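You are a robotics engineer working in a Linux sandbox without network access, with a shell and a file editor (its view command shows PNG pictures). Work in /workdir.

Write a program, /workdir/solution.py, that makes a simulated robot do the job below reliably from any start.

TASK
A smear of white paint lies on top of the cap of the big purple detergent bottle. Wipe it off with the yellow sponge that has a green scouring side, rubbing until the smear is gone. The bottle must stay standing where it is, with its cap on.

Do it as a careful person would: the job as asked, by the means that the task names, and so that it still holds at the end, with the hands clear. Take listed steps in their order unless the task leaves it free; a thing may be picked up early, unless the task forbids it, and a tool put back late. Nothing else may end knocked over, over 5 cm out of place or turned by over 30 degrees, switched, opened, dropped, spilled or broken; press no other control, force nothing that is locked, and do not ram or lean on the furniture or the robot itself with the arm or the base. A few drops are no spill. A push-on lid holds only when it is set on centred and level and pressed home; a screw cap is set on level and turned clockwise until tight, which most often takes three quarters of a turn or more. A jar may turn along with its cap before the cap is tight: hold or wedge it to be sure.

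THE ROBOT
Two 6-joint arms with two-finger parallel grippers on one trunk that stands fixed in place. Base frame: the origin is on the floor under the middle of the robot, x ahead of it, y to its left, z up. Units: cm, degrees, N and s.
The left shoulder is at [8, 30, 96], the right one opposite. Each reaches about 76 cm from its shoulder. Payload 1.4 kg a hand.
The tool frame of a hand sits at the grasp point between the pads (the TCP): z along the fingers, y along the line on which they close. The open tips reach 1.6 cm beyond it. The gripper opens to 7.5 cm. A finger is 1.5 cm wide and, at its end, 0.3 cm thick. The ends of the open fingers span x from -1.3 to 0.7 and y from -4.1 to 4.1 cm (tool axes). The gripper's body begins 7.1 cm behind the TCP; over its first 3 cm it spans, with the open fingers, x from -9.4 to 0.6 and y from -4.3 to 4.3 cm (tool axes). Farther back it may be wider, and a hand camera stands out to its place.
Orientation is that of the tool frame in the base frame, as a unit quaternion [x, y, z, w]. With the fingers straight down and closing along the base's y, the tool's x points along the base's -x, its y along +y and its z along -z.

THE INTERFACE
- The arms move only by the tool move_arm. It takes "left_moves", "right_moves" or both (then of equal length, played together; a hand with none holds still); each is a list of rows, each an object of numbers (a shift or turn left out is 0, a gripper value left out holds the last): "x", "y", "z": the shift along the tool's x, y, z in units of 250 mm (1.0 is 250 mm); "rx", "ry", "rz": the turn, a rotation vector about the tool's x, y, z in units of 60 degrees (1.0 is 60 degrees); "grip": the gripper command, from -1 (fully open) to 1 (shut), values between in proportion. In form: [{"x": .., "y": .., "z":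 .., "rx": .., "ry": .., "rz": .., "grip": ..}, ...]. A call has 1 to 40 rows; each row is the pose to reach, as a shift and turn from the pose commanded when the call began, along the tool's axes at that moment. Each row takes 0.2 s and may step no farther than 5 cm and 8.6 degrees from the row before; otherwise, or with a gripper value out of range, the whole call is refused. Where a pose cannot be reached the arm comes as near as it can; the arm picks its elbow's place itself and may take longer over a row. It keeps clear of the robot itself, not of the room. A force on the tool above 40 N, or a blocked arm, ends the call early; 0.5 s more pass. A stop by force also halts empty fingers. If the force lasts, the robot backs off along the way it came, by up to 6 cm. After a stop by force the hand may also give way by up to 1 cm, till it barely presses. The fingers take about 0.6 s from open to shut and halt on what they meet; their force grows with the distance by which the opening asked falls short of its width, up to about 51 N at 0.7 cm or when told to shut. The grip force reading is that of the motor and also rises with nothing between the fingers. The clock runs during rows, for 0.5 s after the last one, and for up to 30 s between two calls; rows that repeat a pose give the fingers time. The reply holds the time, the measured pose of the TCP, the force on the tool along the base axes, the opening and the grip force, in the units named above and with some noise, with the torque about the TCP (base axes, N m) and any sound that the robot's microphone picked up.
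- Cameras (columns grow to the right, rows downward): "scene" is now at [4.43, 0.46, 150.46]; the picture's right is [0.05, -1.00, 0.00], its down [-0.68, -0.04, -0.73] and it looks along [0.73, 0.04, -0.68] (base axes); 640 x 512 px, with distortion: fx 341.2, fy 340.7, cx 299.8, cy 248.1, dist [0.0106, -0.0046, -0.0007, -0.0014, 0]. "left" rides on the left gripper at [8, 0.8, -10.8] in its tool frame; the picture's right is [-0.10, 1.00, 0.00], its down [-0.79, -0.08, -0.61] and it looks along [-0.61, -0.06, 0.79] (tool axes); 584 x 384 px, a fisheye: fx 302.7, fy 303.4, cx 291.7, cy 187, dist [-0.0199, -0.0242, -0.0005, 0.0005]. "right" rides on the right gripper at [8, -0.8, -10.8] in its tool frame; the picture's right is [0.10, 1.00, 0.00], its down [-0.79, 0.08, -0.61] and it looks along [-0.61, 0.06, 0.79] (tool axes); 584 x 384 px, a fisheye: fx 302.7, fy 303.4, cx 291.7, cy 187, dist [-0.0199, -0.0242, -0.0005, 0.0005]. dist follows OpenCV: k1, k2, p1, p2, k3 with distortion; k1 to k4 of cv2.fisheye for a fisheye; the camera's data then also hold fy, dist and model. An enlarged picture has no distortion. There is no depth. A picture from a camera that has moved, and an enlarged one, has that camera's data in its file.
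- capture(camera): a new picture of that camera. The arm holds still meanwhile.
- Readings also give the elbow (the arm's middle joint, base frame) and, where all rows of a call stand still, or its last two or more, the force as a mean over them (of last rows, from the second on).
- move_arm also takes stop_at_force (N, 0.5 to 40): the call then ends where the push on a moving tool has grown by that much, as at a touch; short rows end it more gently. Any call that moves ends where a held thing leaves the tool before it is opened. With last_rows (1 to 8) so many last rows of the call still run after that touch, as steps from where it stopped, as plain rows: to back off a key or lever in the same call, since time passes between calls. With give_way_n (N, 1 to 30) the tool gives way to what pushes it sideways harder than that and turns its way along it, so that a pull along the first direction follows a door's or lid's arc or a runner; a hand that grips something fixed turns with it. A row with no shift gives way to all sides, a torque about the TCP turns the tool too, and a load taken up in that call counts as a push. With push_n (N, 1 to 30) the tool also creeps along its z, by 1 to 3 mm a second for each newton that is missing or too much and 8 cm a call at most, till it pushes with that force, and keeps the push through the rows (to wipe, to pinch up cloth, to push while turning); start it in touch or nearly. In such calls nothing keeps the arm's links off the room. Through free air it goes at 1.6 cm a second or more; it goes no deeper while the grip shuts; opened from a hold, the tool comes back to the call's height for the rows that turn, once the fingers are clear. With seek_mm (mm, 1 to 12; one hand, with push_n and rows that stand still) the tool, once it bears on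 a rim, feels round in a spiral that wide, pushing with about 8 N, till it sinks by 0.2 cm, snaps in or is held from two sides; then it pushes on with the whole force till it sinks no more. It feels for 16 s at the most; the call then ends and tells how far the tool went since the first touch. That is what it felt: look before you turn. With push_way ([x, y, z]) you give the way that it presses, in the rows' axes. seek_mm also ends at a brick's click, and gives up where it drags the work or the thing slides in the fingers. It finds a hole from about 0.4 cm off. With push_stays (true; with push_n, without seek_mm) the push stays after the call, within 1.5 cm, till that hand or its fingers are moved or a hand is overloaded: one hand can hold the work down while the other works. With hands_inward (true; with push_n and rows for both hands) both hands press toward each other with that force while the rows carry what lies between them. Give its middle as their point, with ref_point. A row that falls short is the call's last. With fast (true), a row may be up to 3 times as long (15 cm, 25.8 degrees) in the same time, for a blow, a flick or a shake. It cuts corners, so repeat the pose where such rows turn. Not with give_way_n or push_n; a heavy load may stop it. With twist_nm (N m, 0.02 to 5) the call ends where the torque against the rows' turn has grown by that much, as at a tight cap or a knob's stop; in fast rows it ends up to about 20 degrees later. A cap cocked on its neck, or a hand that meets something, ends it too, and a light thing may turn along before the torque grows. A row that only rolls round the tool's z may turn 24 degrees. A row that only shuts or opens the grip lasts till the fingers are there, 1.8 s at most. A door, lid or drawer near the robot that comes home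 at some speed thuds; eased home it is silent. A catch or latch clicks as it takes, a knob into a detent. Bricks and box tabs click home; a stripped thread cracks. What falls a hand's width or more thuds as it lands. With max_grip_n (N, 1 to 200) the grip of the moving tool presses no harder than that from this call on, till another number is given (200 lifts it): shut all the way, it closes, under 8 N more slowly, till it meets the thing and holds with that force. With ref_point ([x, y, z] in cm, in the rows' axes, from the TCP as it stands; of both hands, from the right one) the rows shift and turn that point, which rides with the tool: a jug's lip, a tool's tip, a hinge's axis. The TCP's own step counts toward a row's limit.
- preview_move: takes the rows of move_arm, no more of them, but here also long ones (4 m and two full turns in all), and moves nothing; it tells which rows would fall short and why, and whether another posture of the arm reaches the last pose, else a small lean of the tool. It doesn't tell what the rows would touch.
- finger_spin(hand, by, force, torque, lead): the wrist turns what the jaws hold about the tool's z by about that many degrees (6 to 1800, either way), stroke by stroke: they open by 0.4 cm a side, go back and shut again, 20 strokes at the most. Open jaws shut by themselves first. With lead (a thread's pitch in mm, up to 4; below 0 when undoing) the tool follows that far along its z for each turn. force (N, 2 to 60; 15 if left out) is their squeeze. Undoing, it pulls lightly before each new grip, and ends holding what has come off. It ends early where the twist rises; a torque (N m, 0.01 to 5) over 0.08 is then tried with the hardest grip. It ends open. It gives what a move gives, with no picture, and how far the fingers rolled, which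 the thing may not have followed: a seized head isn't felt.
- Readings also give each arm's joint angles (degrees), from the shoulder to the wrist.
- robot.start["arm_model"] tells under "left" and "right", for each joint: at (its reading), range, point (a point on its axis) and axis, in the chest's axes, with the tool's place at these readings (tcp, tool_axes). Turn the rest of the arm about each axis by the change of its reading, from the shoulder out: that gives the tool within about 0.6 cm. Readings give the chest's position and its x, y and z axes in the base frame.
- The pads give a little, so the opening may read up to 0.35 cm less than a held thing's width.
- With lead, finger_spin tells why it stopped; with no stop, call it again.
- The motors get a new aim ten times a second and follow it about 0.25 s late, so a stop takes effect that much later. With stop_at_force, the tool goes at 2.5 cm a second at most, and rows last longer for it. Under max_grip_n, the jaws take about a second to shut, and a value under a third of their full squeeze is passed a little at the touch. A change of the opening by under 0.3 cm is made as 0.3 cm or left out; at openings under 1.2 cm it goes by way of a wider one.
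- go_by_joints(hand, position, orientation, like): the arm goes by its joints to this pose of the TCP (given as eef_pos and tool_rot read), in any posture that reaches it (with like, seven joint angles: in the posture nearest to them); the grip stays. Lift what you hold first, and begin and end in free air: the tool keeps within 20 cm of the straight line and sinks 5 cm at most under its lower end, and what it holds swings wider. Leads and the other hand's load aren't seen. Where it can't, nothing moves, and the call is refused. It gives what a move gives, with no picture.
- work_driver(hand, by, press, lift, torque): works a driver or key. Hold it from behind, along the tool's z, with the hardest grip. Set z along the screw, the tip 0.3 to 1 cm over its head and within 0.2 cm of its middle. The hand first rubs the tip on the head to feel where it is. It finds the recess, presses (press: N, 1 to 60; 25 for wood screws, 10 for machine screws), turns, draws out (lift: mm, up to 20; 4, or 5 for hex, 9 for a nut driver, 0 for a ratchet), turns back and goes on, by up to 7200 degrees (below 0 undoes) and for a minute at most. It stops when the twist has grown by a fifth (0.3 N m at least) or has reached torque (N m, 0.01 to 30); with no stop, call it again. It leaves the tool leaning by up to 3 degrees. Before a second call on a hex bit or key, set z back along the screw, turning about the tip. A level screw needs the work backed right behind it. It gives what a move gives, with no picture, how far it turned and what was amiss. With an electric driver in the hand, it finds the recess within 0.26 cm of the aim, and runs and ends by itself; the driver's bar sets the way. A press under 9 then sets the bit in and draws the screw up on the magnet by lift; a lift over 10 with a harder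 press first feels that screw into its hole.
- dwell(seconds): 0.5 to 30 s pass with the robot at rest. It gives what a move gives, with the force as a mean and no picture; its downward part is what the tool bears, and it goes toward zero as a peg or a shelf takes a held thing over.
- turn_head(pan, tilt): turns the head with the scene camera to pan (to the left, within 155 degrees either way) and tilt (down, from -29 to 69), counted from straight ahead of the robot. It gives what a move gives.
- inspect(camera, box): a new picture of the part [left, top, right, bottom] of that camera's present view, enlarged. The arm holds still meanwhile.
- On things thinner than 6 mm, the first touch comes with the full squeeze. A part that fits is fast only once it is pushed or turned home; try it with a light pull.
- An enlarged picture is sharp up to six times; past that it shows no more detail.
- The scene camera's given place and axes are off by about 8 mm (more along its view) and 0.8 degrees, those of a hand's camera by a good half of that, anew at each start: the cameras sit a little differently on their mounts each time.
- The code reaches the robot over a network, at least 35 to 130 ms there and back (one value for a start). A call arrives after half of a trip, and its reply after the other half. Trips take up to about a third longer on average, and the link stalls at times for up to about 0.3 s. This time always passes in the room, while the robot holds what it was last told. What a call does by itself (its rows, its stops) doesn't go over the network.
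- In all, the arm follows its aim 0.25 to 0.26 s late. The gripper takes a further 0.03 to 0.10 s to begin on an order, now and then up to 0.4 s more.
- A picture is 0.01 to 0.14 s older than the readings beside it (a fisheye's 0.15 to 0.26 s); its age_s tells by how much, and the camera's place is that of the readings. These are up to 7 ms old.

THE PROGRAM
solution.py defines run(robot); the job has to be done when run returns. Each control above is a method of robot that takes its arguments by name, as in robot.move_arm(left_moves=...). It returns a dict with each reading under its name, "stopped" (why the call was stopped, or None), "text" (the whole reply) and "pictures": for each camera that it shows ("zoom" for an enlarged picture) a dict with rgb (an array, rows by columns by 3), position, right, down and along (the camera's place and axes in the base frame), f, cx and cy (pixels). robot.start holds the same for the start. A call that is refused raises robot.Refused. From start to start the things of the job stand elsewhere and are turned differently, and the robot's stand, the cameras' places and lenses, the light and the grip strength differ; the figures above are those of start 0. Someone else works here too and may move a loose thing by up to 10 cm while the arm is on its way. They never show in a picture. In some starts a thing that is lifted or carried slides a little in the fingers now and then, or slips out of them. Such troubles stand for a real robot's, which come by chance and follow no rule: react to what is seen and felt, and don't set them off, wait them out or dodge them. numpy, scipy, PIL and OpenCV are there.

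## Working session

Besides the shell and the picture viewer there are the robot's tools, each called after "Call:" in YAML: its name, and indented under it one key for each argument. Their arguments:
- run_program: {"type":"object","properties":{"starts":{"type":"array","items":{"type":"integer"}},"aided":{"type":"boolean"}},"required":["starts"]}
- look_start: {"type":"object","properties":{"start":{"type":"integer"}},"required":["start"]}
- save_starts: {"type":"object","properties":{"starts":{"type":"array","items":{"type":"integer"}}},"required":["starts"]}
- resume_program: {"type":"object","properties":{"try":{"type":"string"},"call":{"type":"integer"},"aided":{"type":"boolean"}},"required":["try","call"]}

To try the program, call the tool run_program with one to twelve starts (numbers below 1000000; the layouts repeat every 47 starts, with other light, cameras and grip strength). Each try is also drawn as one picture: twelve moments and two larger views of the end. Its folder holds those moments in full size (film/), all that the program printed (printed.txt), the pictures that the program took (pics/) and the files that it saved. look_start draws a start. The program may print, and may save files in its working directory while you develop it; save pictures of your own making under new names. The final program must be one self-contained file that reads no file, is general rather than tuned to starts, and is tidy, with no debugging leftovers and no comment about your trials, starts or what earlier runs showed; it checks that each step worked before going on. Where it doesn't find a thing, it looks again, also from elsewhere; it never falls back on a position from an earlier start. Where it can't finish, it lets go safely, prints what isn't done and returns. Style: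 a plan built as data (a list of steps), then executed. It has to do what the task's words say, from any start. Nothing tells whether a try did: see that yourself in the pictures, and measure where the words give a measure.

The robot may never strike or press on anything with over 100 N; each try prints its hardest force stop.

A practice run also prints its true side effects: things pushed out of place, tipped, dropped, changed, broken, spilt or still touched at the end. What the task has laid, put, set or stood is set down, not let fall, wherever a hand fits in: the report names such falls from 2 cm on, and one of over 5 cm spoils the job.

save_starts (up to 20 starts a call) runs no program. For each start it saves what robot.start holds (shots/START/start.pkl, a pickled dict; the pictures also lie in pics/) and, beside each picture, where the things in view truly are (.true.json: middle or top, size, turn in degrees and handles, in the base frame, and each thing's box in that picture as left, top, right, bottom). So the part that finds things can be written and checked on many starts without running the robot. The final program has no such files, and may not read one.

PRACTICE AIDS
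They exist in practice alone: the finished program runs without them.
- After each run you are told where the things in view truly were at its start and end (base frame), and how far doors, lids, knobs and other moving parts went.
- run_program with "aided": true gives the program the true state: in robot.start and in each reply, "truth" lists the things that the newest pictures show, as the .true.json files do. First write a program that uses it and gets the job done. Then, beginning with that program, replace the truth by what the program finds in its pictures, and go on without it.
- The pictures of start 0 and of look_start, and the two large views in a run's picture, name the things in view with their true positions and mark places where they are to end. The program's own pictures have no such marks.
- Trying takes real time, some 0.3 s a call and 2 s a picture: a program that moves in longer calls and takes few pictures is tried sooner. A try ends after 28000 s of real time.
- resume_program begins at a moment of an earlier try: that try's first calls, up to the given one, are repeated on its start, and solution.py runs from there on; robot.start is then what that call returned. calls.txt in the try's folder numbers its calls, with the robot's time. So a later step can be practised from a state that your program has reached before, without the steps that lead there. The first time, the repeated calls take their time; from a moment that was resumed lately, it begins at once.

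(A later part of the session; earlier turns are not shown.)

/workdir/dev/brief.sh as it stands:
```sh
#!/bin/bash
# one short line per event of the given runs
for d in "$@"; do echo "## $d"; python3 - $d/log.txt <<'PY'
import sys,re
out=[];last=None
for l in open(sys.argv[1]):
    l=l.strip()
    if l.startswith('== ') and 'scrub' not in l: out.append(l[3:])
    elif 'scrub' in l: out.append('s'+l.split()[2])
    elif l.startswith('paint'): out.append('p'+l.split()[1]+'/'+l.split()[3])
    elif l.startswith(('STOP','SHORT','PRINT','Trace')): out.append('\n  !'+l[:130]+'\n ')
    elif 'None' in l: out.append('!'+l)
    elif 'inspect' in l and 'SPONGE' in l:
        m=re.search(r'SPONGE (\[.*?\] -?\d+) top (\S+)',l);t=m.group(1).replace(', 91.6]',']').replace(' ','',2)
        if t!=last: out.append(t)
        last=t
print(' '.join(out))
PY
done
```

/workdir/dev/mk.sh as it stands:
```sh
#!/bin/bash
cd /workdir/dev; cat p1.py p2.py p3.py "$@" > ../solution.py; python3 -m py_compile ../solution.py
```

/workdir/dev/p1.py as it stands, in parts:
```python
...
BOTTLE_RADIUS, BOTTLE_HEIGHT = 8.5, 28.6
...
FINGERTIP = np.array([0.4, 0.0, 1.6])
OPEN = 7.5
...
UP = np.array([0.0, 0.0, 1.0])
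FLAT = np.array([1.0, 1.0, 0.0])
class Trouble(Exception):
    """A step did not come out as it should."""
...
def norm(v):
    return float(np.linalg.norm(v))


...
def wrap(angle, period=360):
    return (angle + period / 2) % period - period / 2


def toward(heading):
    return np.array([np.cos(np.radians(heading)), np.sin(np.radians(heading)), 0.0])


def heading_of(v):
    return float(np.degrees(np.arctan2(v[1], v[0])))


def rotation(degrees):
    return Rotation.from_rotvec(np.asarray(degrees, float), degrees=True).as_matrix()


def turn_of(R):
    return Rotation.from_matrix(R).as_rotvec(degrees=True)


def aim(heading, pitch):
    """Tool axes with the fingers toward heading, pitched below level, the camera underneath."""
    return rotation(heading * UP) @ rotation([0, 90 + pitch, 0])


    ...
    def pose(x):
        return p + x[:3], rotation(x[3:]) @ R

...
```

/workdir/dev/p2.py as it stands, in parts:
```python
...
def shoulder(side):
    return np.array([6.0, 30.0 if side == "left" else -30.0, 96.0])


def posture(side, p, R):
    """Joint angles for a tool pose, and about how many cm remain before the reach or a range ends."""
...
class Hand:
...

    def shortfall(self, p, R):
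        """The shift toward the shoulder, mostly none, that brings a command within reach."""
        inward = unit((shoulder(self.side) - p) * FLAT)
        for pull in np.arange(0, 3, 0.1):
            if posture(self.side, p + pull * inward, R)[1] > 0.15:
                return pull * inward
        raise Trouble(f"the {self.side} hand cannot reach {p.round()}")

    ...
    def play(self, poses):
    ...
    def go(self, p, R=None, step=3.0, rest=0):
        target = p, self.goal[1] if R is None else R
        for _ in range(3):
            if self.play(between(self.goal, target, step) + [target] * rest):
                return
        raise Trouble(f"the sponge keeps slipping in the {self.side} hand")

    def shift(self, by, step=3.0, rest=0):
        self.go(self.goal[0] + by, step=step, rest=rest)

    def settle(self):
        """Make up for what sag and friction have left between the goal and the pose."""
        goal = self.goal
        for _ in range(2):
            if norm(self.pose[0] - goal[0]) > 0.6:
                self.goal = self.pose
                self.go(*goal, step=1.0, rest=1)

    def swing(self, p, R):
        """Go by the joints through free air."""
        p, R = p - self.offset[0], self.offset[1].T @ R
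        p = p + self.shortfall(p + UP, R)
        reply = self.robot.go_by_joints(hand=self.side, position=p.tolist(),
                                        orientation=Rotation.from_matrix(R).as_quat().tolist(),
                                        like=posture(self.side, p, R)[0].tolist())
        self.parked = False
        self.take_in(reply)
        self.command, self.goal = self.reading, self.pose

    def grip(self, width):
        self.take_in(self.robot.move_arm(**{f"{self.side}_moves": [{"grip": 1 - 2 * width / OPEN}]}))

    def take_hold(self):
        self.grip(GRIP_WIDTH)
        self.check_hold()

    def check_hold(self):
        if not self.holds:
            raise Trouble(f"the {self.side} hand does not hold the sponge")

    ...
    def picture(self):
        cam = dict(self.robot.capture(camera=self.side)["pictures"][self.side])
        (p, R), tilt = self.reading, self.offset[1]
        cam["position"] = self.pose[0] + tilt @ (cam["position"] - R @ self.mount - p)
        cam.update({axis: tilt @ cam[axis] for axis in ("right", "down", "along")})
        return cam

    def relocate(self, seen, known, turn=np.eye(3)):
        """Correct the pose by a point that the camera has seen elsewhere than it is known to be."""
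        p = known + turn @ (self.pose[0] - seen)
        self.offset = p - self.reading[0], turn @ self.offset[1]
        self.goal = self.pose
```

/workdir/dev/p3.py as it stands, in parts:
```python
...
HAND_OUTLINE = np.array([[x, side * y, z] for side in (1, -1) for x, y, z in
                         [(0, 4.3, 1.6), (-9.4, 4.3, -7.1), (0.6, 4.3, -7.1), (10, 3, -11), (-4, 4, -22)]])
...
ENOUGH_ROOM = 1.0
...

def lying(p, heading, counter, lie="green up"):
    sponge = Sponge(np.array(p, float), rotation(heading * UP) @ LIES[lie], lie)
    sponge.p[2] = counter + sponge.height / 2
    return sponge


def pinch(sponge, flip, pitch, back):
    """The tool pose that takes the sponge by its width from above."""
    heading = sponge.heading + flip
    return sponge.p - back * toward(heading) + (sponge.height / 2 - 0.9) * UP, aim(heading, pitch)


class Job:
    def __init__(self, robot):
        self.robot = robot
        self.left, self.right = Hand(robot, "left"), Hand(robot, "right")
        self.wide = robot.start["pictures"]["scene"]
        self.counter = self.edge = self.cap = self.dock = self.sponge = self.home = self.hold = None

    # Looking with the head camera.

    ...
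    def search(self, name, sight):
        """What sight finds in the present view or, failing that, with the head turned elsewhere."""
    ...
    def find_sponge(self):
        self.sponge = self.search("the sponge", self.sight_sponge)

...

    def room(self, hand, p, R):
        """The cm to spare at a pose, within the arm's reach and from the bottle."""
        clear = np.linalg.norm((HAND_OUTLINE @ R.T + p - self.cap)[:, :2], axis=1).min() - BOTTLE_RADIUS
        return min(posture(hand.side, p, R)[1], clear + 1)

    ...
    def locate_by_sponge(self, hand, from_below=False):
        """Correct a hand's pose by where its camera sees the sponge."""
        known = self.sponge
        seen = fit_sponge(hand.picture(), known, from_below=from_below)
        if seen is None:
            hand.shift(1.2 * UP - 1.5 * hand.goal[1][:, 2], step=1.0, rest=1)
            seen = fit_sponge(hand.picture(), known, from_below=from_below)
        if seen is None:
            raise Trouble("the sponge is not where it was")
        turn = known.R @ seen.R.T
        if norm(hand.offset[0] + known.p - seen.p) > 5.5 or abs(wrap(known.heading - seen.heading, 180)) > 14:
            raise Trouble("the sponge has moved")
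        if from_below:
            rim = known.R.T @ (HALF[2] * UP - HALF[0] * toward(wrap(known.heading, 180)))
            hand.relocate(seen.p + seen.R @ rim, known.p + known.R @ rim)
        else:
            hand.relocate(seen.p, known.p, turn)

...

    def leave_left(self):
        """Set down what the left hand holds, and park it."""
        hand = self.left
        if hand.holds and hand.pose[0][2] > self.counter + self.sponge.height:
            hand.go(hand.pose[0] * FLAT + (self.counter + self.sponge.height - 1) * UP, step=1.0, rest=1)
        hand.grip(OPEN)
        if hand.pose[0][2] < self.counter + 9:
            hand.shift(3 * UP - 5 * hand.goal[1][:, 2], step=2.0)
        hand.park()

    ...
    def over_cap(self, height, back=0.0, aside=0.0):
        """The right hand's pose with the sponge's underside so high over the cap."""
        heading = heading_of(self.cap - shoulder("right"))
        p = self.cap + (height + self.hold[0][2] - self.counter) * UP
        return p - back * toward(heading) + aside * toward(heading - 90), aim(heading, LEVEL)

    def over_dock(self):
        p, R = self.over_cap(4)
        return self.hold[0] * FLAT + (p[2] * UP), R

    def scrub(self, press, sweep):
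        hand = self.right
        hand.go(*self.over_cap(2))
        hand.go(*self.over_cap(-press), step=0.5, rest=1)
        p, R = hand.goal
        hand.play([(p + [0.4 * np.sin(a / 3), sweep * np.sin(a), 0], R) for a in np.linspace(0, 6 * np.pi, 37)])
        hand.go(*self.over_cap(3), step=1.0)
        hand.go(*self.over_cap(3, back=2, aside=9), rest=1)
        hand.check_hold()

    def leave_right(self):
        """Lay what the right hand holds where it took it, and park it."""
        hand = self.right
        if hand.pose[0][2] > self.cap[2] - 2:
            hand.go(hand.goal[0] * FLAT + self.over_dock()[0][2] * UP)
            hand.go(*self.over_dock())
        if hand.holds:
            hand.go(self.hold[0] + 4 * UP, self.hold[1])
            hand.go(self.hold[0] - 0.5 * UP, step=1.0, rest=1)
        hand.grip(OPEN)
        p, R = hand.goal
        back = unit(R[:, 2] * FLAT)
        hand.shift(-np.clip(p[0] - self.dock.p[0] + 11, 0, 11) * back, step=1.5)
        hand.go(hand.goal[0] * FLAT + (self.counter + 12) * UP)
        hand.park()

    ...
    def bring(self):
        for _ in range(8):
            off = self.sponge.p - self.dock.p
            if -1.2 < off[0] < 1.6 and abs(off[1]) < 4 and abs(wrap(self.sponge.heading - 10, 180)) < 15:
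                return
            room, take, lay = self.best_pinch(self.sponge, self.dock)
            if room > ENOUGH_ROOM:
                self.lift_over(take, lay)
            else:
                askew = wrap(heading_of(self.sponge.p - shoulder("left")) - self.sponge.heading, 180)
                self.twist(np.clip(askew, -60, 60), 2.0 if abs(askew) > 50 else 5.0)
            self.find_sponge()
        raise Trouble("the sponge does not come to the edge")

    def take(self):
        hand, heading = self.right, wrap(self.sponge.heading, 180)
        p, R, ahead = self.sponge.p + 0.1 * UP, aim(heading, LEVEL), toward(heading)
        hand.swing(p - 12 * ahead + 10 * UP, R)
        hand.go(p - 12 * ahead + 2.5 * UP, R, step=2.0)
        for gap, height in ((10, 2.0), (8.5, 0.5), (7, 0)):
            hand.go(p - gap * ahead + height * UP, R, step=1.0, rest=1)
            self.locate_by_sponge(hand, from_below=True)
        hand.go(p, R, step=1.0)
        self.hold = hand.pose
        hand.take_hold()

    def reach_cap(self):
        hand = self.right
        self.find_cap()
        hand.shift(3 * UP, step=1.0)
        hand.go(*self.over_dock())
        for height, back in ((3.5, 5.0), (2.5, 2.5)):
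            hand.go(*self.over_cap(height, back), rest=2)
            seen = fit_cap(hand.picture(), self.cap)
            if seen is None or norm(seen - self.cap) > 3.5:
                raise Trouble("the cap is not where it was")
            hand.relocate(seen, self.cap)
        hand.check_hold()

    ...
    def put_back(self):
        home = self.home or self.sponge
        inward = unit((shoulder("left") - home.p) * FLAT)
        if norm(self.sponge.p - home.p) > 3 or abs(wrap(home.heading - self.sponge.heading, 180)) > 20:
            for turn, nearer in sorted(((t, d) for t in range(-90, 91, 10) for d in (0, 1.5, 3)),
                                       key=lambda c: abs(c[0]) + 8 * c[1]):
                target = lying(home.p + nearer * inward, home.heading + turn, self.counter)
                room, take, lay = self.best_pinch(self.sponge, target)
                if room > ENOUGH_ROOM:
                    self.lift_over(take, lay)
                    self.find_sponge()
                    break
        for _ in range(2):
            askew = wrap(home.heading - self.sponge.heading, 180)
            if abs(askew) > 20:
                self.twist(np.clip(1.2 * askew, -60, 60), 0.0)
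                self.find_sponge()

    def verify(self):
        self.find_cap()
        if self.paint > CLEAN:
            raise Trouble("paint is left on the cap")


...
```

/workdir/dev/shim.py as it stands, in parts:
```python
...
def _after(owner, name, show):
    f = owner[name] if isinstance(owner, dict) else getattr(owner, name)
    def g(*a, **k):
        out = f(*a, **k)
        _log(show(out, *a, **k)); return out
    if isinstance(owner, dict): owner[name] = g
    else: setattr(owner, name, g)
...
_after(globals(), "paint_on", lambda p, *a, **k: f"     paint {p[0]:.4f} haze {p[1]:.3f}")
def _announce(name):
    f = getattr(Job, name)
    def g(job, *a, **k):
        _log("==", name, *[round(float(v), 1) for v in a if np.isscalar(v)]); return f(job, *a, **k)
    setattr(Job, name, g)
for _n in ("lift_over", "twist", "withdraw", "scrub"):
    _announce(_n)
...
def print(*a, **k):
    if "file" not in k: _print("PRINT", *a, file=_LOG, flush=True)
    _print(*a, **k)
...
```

```bash
cd /workdir/dev; python3 - <<'EOF'
s=open('p1.py').read()
s=s.replace('''def aim(heading, pitch):
    """Tool axes with the fingers toward heading, pitched below level, the camera underneath."""
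    return rotation(heading * UP) @ rotation([0, 90 + pitch, 0])''','''def aim(heading, pitch, roll=0):
    """Tool axes with the fingers toward heading and pitched below level; at no roll the camera is underneath."""
    return rotation(heading * UP) @ rotation([0, 90 + pitch, 0]) @ rotation([0, 0, roll])''')
open('p1.py','w').write(s)
s=open('p2.py').read()
s=s.replace('''    def shortfall(self''','''    def as_read(self, p, R):
        return p - self.offset[0], self.offset[1].T @ R

    def shortfall(self''')
s=s.replace('''        p, R = p - self.offset[0], self.offset[1].T @ R
        p = p + self.shortfall''','''        p, R = self.as_read(p, R)
        p = p + self.shortfall''')
s=s.replace('''        self.goal = self.pose
''','''        self.goal = self.pose
''')
open('p2.py','w').write(s)

s=open('p3.py').read()
a=s.index('    def room(self'); b=s.index('    def leave_left(')
s=s[:a]+'''    def room(self, poses):
        """The cm that the left hand has to spare at these poses, in its reach and from the bottle."""
        outline = np.vstack([HAND_OUTLINE @ R.T + p for p, R in poses])
        clear = np.linalg.norm((outline - self.cap) * FLAT, axis=1).min() - BOTTLE_RADIUS
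        return min(clear + 1, *(posture("left", *self.left.as_read(*pose))[1] for pose in poses))

    def best_pinch(self, target):
        """The room left by the best way to lift the sponge over to a target, and its two poses."""
        def room(pose):
            return self.room([pose, backed(pose, 0, 3), backed(pose, 9, 3)])

        ways = []
        for pitch in (47, 60, 75):
            for back in (1.0, 2.5):
                take, lay = (max((pinch(s, flip, pitch, back) for flip in (0, 180)), key=room)
                             for s in (self.sponge, target))
                ways.append((min(room(take), room(lay)), take, lay))
        return max(ways, key=lambda way: min(way[0], 4))

    def look_for_sponge(self, hand, fit):
        """What fit finds of the sponge in a hand's picture, if need be from a little farther off."""
        seen = fit(hand.picture(), self.sponge)
        if seen is None:
            hand.go(*backed(hand.goal, 1.5, 1.2), step=1.0, rest=1)
            seen = fit(hand.picture(), self.sponge)
        if seen is None:
            raise Trouble("the sponge is not where it was")
        return seen

    def close_in(self, pose, width, gaps):
        """Bring the left hand toward a pose at the sponge, correcting it by a look from each gap."""
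        hand, known = self.left, self.sponge
        hand.swing(*backed(pose, gaps[0] + 1.5, 3))
        if width < OPEN:
            hand.grip(width)
        for gap in gaps:
            hand.go(*backed(pose, gap), step=1.5, rest=1)
            seen = self.look_for_sponge(hand, fit_sponge)
            hand.relocate(seen.p, known.p, known.R @ seen.R.T)
        self.home = self.home or known

    def lift_over(self, take, lay):
        """Take the sponge at one pose and lay it down at another."""
        hand = self.left
        self.close_in(take, OPEN, gaps=(7.5, 4.5))
        hand.go(*take, step=1.0)
        hand.settle()
        hand.take_hold()
        hand.shift(3.5 * UP, step=1.5)
        hand.go(*backed(lay, 0, 3.5), step=2.0)
        hand.check_hold()
        hand.go(*lay, step=1.0, rest=1)
        hand.settle()
        self.leave_left()
        self.find_sponge()

    def slide(self, ways):
        """Press on the sponge, turn it and draw it nearer, in the first of these ways that there is room for."""
        hand = self.left
        for touch, turn, pull in ways:
            path = fingertip_path(self.sponge, touch, turn, pull)
            if self.room([backed(path[0], 0, 1), path[-1]]) > 0.3:
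                break
        else:
            return False
        self.close_in(path[0], touch.width, gaps=(6.5,))
        hand.go(*backed(path[0], 0, 1), step=1.0)
        hand.go(*backed(path[0], 0, -2), step=0.6, rest=1)
        hand.play([backed(pose, 0, -2) for pose in path + path[-1:]])
        hand.shift(5 * UP, step=1.5)
        self.leave_left()
        self.find_sponge()
        return True

'''+s[b:]
s=s.replace('''class Job:''','''def fingertip_path(sponge, touch, turn, pull):
    """Tool poses with the fingertips on the sponge's top, as it turns and comes toward the left shoulder."""
    azimuth = heading_of(sponge.p - shoulder("left"))
    poses = []
    for share in np.linspace(0, 1, 15):
        R = aim(azimuth + (share - 0.5) * turn, touch.pitch, touch.roll)
        tips = sponge.p + sponge.height / 2 * UP + (touch.beyond - share * pull) * toward(azimuth)
        poses.append((tips - R @ FINGERTIP, R))
    return poses


class Job:''')
s=s.replace('''

def lying(''','''
# Two spread fingertips can turn the sponge; a hand rolled on its side reaches farther but only pulls.
Touch = namedtuple("Touch", "pitch roll width beyond")
SPREAD = Touch(43, 0, 4.2, -0.3)
ROLLED = [Touch(28, roll, 1.3, 0.5) for roll in (60, -60)]


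def lying(''')
s=s.replace('''def pinch(sponge''','''def backed(pose, back, up=0.0):
    return pose[0] - back * pose[1][:, 2] + up * UP, pose[1]


def pinch(sponge''')
s=s.replace("hand.shift(3 * UP - 5 * hand.goal[1][:, 2], step=2.0)","hand.go(*backed(hand.goal, 5, 3), step=2.0)")
a=s.index('            room, take, lay = self.best_pinch(self.sponge, self.dock)'); b=s.index('        raise Trouble("the sponge does not come')
s=s[:a]+'''            room, take, lay = self.best_pinch(self.dock)
            if room > ENOUGH_ROOM:
                self.lift_over(take, lay)
                continue
            askew = wrap(heading_of(self.sponge.p - shoulder("left")) - self.sponge.heading, 180)
            ways = [(SPREAD, np.clip(askew, -most, most), 2 if abs(askew) > 45 else 4) for most in (60, 40)]
            if not self.slide(ways + [(touch, 0, 6) for touch in ROLLED]):
                raise Trouble("the left hand cannot get at the sponge")
'''+s[b:]
a=s.index('        hand.swing(p - 12 * ahead + 10 * UP, R)'); b=s.index('        hand.go(p, R, step=1.0)\n        self.hold')
s=s[:a]+'''        hand.swing(p - 13 * ahead + 10 * UP, R)
        hand.go(p - 13 * ahead + 3 * UP, R, step=2.0)
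        for gap, height in ((11.5, 3.0), (8.5, 0.7), (7, 0)):
            hand.go(p - gap * ahead + height * UP, R, step=1.0, rest=1)
            hand.relocate(self.look_for_sponge(hand, fit_end), self.sponge.end)
'''+s[b:]
a=s.index('                room, take, lay = self.best_pinch(self.sponge, target)'); b=s.index('    def verify(')
s=s[:a]+'''                room, take, lay = self.best_pinch(target)
                if room > ENOUGH_ROOM:
                    self.lift_over(take, lay)
                    break
        for _ in range(2):
            askew = wrap(home.heading - self.sponge.heading, 180)
            if abs(askew) > 20:
                self.slide([(SPREAD, np.clip(askew, -most, most), 0) for most in (60, 40, 25)])

'''+s[b:]
s=s.replace('''            if seen is None or norm(seen - self.cap) > 3.5:
                raise Trouble("the cap is not where it was")''','''            if seen is None:
                raise Trouble("the cap is not where it was")''')
open('p3.py','w').write(s)

s=open('p2.py').read()
a=s.index('        p = known + turn @ (self.pose[0] - seen)')
s=s[:a]+'''        shift, tilt = known + turn @ (self.pose[0] - seen) - self.reading[0], turn @ self.offset[1]
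        if norm(shift) > 6 or norm(turn_of(tilt)) > 16:
            raise Trouble(f"the {self.side} hand finds things moved")
        self.offset = shift, tilt
        self.goal = self.pose
'''
open('p2.py','w').write(s)
s=open('shim.py').read()
s=s.replace('("lift_over", "twist", "withdraw", "scrub")','("lift_over", "withdraw", "scrub")')
s=s.replace('''def _announce(name):''','''_after(globals(), "fit_end", lambda p, *a, **k: f"     fit_end {p}")
_after(globals(), "fingertip_path", lambda p, s, t, turn, pull: f"== tips r{t.roll} t{turn:.0f} p{pull}")
def _announce(name):''')
open('shim.py','w').write(s)
s=open('brief.sh').read()
s=s.replace("elif l.startswith(('STOP','SHORT','PRINT','Trace')): out.append('\\n  !'+l[:130]+'\\n ')","elif l.startswith('STOP') and 'left the tool' in l: out.append('!gave'+l[l.rindex('['):].replace(' ',''))\n    elif l.startswith('PRINT Done'): out.append('DONE')\n    elif l.startswith(('STOP','SHORT','PRINT','Trace')): out.append('\\n  !'+l[:110]+'\\n ')")
s=s.replace("out.append('p'+l.split()[1]+'/'+l.split()[3])","out.append('p'+l.split()[1][1:5]+'/'+l.split()[3][1:])")
s=s.replace("if t!=last: out.append(t)","if t!=last and not re.search(r',1[12]\\d\\.\\d\\]',t): out.append(t)")
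s=s.replace("print(' '.join(out))","print(' '.join(out)[:900])")
open('brief.sh','w').write(s)
EOF
./mk.sh shim.py
```

```text
(no output)
```

Call:
run_program:
  starts: [0,12,15,35,43]
  aided: true

```text
start 0: the program ran to its end; ended at 177 s after 187 calls; force stops 0; side effects: none; picture: runs/016_start0/film.png
truly, at the start (base frame, cm): sponge middle [53.5, 18.3, 91.6]; canvas patch middle [61.7, -27.7, 90.1], its own corners [[69.5, -36.0, 90.7], [70.0, -20.4, 90.1], [54.3, -19.7, 90.2], [53.8, -35.4, 90.1]], 100% lying open; laundry detergent middle [60.0, -5.0, 104.1], turned 90.0 degrees; acrylic paints drawer middle [63.9, -50.5, 70.3], slid to 0.0 (shut 0.0, open 35.0); dye bottle middle [59.0, 18.8, 56.2], turned -92.0 degrees; mixing dish middle [76.0, 7.0, 91.0], turned 90.0 degrees; lid middle [60.0, -5.0, 116.6], turned 90.0 degrees; teaspoon middle [80.0, -13.0, 90.7], turned 90.0 degrees
truly, at the end (base frame, cm): sponge middle [51.4, 14.1, 91.6]; canvas patch middle [61.7, -27.7, 90.1], its own corners [[69.5, -36.0, 90.7], [70.0, -20.4, 90.1], [54.3, -19.7, 90.2], [53.8, -35.4, 90.1]], 100% lying open; laundry detergent middle [60.0, -5.0, 104.1], turned 90.0 degrees; lid middle [60.0, -5.0, 116.6], turned 90.0 degrees
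truly, parts that move: acrylic paints drawer slides from 0 (shut) to 350 (open) mm: 0 at the start, 0 to 0 on the way, 0 at the end; dyes cupboard door turns from 0 (shut) to 100 (open) degrees: 0 at the start, 0 to 0 on the way, 0 at the end
Could not carry it over the cap: the right hand cannot reach [ 50.  16. 128.]
Could not carry it over the cap: the right hand cannot reach [ 51.  16. 128.]
Could not carry it over the cap: the right hand cannot reach [ 51.  16. 128.]
Could not carry it over the cap: the right hand cannot reach [ 49.  15. 128.]
Could not carry it over the cap: the right hand cannot reach [ 50.  15. 128.]
Could not carry it over the cap: the right hand cannot reach [ 50.  15. 128.]
Not done: carry it over the cap; rub the paint off; lay the sponge down; put it back in its place; see that the cap is clean

start 12: the program ran to its end; ended at 142 s after 104 calls; force stops 0; side effects: none; picture: runs/016_start12/film.png
truly, at the start (base frame, cm): sponge middle [67.2, 5.9, 91.6]; canvas patch middle [66.7, -32.7, 90.1], its own corners [[74.5, -41.0, 90.7], [75.0, -25.4, 90.1], [59.3, -24.7, 90.2], [58.8, -40.4, 90.1]], 100% lying open; laundry detergent middle [65.0, -10.0, 104.1], turned 90.0 degrees; acrylic paints drawer middle [68.9, -55.5, 70.3], slid to 0.0 (shut 0.0, open 35.0); lid middle [65.0, -10.0, 116.6], turned 90.0 degrees; dye bottle middle [64.0, 13.8, 56.2], turned -92.0 degrees
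truly, at the end (base frame, cm): sponge middle [57.9, 6.6, 91.6]; canvas patch middle [66.7, -32.7, 90.1], its own corners [[74.5, -41.0, 90.7], [75.0, -25.4, 90.1], [59.3, -24.7, 90.2], [58.8, -40.4, 90.1]], 100% lying open; laundry detergent middle [65.0, -10.0, 104.1], turned 90.0 degrees; lid middle [65.0, -10.0, 116.6], turned 90.0 degrees
truly, parts that move: acrylic paints drawer slides from 0 (shut) to 350 (open) mm: 0 at the start, 0 to 0 on the way, 0 at the end; small spray bottle trigger turns from 0 (shut) to 20 (open) degrees: -0 at the start, -0 to -0 on the way, -0 at the end; dyes cupboard door turns from 0 (shut) to 100 (open) degrees: 0 at the start, 0 to 0 on the way, 0 at the end
Done: the cap is clean and the sponge is laid down.

start 15: the program ran to its end; ended at 172 s after 131 calls; force stops 0; side effects: none; picture: runs/016_start15/film.png
truly, at the start (base frame, cm): sponge middle [62.9, 2.9, 91.6]; canvas patch middle [61.7, -37.7, 90.1], its own corners [[69.5, -46.0, 90.7], [70.0, -30.4, 90.1], [54.3, -29.7, 90.2], [53.8, -45.4, 90.1]], 100% lying open; laundry detergent middle [60.0, -15.0, 104.1], turned 90.0 degrees; lid middle [60.0, -15.0, 116.6], turned 90.0 degrees; teaspoon middle [80.0, -23.0, 90.7], turned 90.0 degrees; acrylic paints drawer middle [63.9, -60.5, 70.3], slid to 0.0 (shut 0.0, open 35.0); dye bottle middle [59.0, 8.8, 56.2], turned -92.0 degrees
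truly, at the end (base frame, cm): sponge middle [62.1, 3.1, 91.6]; canvas patch middle [61.7, -37.7, 90.1], its own corners [[69.5, -46.0, 90.7], [70.0, -30.4, 90.1], [54.3, -29.7, 90.2], [53.8, -45.4, 90.1]], 100% lying open; laundry detergent middle [60.0, -15.0, 104.1], turned 90.0 degrees; lid middle [60.0, -15.0, 116.6], turned 90.0 degrees
truly, parts that move: acrylic paints drawer slides from 0 (shut) to 350 (open) mm: 0 at the start, 0 to 0 on the way, 0 at the end; small spray bottle trigger turns from 0 (shut) to 20 (open) degrees: -0 at the start, -0 to -0 on the way, -0 at the end; dyes cupboard door turns from 0 (shut) to 100 (open) degrees: 0 at the start, 0 to 0 on the way, 0 at the end
Done: the cap is clean and the sponge is laid down.

start 35: the program ran to its end; ended at 145 s after 111 calls; force stops 0; side effects: none; picture: runs/016_start35/film.png
truly, at the start (base frame, cm): sponge middle [68.8, 14.9, 91.6]; canvas patch middle [66.7, -32.7, 90.1], its own corners [[74.5, -41.0, 90.7], [75.0, -25.4, 90.1], [59.3, -24.7, 90.2], [58.8, -40.4, 90.1]], 100% lying open; laundry detergent middle [65.0, -10.0, 104.1], turned 90.0 degrees; acrylic paints drawer middle [68.9, -55.5, 70.3], slid to 0.0 (shut 0.0, open 35.0); lid middle [65.0, -10.0, 116.6], turned 90.0 degrees
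truly, at the end (base frame, cm): sponge middle [66.3, 15.7, 91.6]; canvas patch middle [66.7, -32.7, 90.1], its own corners [[74.5, -41.0, 90.7], [75.0, -25.4, 90.1], [59.3, -24.7, 90.2], [58.8, -40.4, 90.1]], 100% lying open; laundry detergent middle [65.0, -10.0, 104.1], turned 90.0 degrees; lid middle [65.0, -10.0, 116.6], turned 90.0 degrees
truly, parts that move: acrylic paints drawer slides from 0 (shut) to 350 (open) mm: 0 at the start, 0 to 0 on the way, 0 at the end; small spray bottle trigger turns from 0 (shut) to 20 (open) degrees: -0 at the start, -0 to -0 on the way, -0 at the end; dyes cupboard door turns from 0 (shut) to 100 (open) degrees: 0 at the start, 0 to 0 on the way, 0 at the end
Done: the cap is clean and the sponge is laid down.

start 43: the program ran to its end; ended at 156 s after 121 calls; force stops 0; side effects: none; picture: runs/016_start43/film.png
truly, at the start (base frame, cm): sponge middle [46.1, 10.8, 91.6]; canvas patch middle [56.7, -32.7, 90.1], its own corners [[64.5, -41.0, 90.7], [65.0, -25.4, 90.1], [49.3, -24.7, 90.2], [48.8, -40.4, 90.1]], 100% lying open; laundry detergent middle [55.0, -10.0, 104.1], turned 90.0 degrees; dye bottle middle [54.0, 13.8, 56.2], turned -92.0 degrees; mixing dish middle [71.0, 2.0, 91.0], turned 90.0 degrees; acrylic paints drawer middle [58.9, -55.5, 70.3], slid to 0.0 (shut 0.0, open 35.0); lid middle [55.0, -10.0, 116.6], turned 90.0 degrees
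truly, at the end (base frame, cm): sponge middle [46.4, 10.4, 91.6]; canvas patch middle [56.7, -32.7, 90.1], its own corners [[64.5, -41.0, 90.7], [65.0, -25.4, 90.1], [49.3, -24.7, 90.2], [48.8, -40.4, 90.1]], 100% lying open; laundry detergent middle [55.0, -10.0, 104.1], turned 90.0 degrees; lid middle [55.0, -10.0, 116.6], turned 90.0 degrees; acrylic paints drawer middle [58.9, -55.5, 70.3], slid to 0.0 (shut 0.0, open 35.0); teaspoon middle [75.0, -18.0, 90.7], turned 90.0 degrees
truly, parts that move: acrylic paints drawer slides from 0 (shut) to 350 (open) mm: 0 at the start, 0 to 0 on the way, 0 at the end; dyes cupboard door turns from 0 (shut) to 100 (open) degrees: 0 at the start, 0 to 0 on the way, 0 at the end
Done: the cap is clean and the sponge is laid down.
```

```bash
cd /workdir/runs; ../dev/brief.sh 016_*
```

```text
## 016_start0
[53.5,18.3]88 p.942/.464 tips r0 t60 p2 [52.3,19.3]-40 lift_over [52.0,14.6]10 [52.0,14.6,91.7] 10 p.939/.445 
  !PRINT Could not carry it over the cap: the right hand cannot reach [ 50.  16. 128.]
  withdraw [52.2,14.5]15 p.942/.444 [52.2,14.6,91.7] 15 p.940/.446 
  !PRINT Could not carry it over the cap: the right hand cannot reach [ 51.  16. 128.]
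  withdraw [52.3,14.6]20 p.938/.444 [52.5,14.6,91.7] 20 p.938/.443 
  !PRINT Could not carry it over the cap: the right hand cannot reach [ 51.  16. 128.]
  withdraw [52.5,14.3]27 p.939/.445 lift_over [51.2,14.2]6 [51.3,14.2,91.7] 6 p.942/.447 
  !PRINT Could not carry it over the cap: the right hand cannot reach [ 49.  15. 128.]
  withdraw [51.3,14.1]12 p.941/.444 [51.3,14.0,91.7] 13 p.939/.445 
  !PRINT Could not carry it over the cap: the right hand cannot reach [ 50.  15. 128.]
  withdraw [51.3,14.0]18 p.939/.443 [51.4,14.1,91.8] 18 p.94
## 016_start12
[67.2,5.9]16 p.963/.489 tips r0 t-36 p4 tips r0 t-36 p4 tips r60 t0 p6 [61.2,7.2]17 tips r0 t-38 p4 [57.3,8.5]-20 lift_over [56.9,6.4]6 [56.9,6.7,91.7] 3 p.958/.465 s1.0 p.327/.141 s1.0 p.000/.057 s1.0 p.000/.050 [57.9,6.6]6 p.000/.049 DONE
## 016_start15
[62.9,2.9]67 p.949/.470 tips r0 t60 p2 tips r0 t40 p2 tips r60 t0 p6 [57.4,4.5]66 tips r0 t60 p2 [55.8,4.9]-59 lift_over [51.4,2.5]10 [51.4,2.7,91.7] 10 p.943/.447 s1.0 p.140/.114 s1.0 p.000/.054 s1.0 p.000/.046 [52.5,2.3]10 lift_over [61.9,3.6]-3 tips r0 t60 p0 [62.1,3.1]52 p.000/.048 DONE
## 016_start35
[68.8,14.9]-16 p.951/.467 tips r0 t3 p4 [66.5,15.8]-13 lift_over !gave[4.45,6.9,7.5,0.0] [56.2,8.4]10 [56.3,8.3,91.7] 8 p.944/.444 s1.0 p.344/.151 s1.0 p.035/.068 s1.0 p.000/.053 s1.0 p.000/.051 [56.9,9.8]10 lift_over [66.3,15.7]-16 p.000/.052 DONE
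## 016_start43
[46.1,10.8]61 p.929/.467 tips r0 t-60 p2 [44.8,12.0]5 lift_over !gave[4.48,6.4,7.5,0.0] [46.4,9.4]9 [46.4,9.6,91.7] 9 p.926/.446 !gave[7.48,0.2,4.51,7.9] s1.0 !gave[7.48,0.1,4.51,8.0] p.124/.118 s1.0 !gave[7.48,0.0,4.51,7.8] p.000/.056 s1.0 !gave[7.48,0.1,4.51,7.6] p.000/.053 [47.1,9.5]9 lift_over [46.4,10.9]30 tips r0 t31 p0 [46.4,10.4]57 p.000/.053 DONE
```

```bash
cd /workdir/runs; grep -B2 -A2 "STOP" 016_start43/log.txt | sed -n 7,24p | cut -c1-160
cd ../dev; python3 - <<'EOF'
s=open('p3.py').read()
a=s.index('    def over_dock('); b=s.index('    def scrub(')
s=s[:a]+'''    def way_up(self):
        """Poses that lead from where the right hand took the sponge up past the bottle's shoulder."""
        return [backed(self.hold, 0, 4), backed(self.hold, 0, 14), self.over_cap(4, back=7, aside=-10)]

'''+s[b:]
s=s.replace('''        if hand.pose[0][2] > self.cap[2] - 2:
            hand.go(hand.goal[0] * FLAT + self.over_dock()[0][2] * UP)
            hand.go(*self.over_dock())
        if hand.holds:
            hand.go(self.hold[0] + 4 * UP, self.hold[1])
            hand.go(self.hold[0] - 0.5 * UP, step=1.0, rest=1)
''','''        if hand.pose[0][2] > self.cap[2] - 2:
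            hand.go(hand.goal[0] * FLAT + self.over_cap(3.5)[0][2] * UP)
            for pose in self.way_up()[:0:-1]:
                hand.go(*pose)
        if hand.holds:
            hand.go(*self.way_up()[0])
            hand.go(*backed(self.hold, 0, -0.5), step=1.0, rest=1)
''')
s=s.replace('''        hand.shift(3 * UP, step=1.0)
        hand.go(*self.over_dock())
''','''        for pose, step in zip(self.way_up(), (1.0, 2.5, 2.5)):
            hand.go(*pose, step=step)
''')
s=s.replace("for d in (0, 1.5, 3))","for d in (0, 1.5, 3, 4.2))")
open('p3.py','w').write(s)
s=open('p2.py').read()
s=s.replace("np.arange(0, 3, 0.1)","np.arange(0, 4, 0.1)")
open('p2.py','w').write(s)
EOF
./mk.sh shim.py
```

```text
     fit_cap [ 54.2  -9.8 118.2]
     paint 0.9262 haze 0.446
  STOP stopped in row 3 (right hand): the held thing left the tool; the commanded pose is now the measured one [7.48, 0.2, 4.51, 7.9]
  [51] t52 r play goal[45.8  9.5 92.6] off[0. 0. 0.] rot[0. 0. 0.] lag[0. 0. 0.] w4.51 g7.9 room13.6
  [52] t53 r play goal[45.8  9.5 93.9] off[-0.  -0.  -0.7] rot[-0.6  0.4 -0.3] lag[-0.  -0.  -0.7] w4.51 g7.3 room13.9
--
  [59] t63 r play goal[ 54.2  -9.8 119.3] off[0.5 0.2 1.5] rot[ 0.9 -2.8  0.1] lag[0.1 0.  1.9] w4.51 g8.6 room11.1
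  [60] t71 r play goal[ 54.2  -9.8 119.3] off[0.1 0.  1.5] rot[ 1.  -2.9  0.5] lag[-0.3 -0.1  1.9] w4.51 g8.0 room11.1
  STOP stopped in row 3 (right hand): the held thing left the tool; the commanded pose is now the measured one [7.48, 0.1, 4.51, 8.0]
  [61] t72 r play goal[ 54.5  -9.7 121.2] off[0. 0. 0.] rot[0. 0. 0.] lag[0. 0. 0.] w4.51 g8.0 room9.5
  [62] t74 r play goal[ 54.2  -9.8 123.3] off[-0.1 -0.1  0. ] rot[-0.2  0.2  0.1] lag[-0.1 -0.1  0. ] w4.51 g7.8 room8.2
--
  [67] t79 r play goal[ 54.2  -9.8 119.3] off[0.1 0.1 1.6] rot[ 0.5 -2.3  0.3] lag[0.1 0.1 1.6] w4.51 g8.1 room11.2
  [68] t87 r play goal[ 54.2  -9.8 119.3] off[-0.2 -0.4  1.5] rot[ 0.7 -2.3 -0.3] lag[-0.2 -0.4  1.5] w4.51 g7.8 room11.2
  STOP stopped in row 3 (right hand): the held thing left the tool; the commanded pose is now the measured one [7.48, 0.0, 4.51, 7.8]
  [69] t88 r play goal[ 54.1 -10.  121.5] off[0. 0. 0.] rot[0. 0. 0.] lag[0. 0. 0.] w4.51 g7.8 room9.7
  [70] t90 r play goal[ 54.2  -9.8 123.3] off[-0.1 -0.1  0.1] rot[-0.1 -0.3 -0.1] lag[-0.1 -0.1  0.1] w4.51 g8.0 room8.2
--
```

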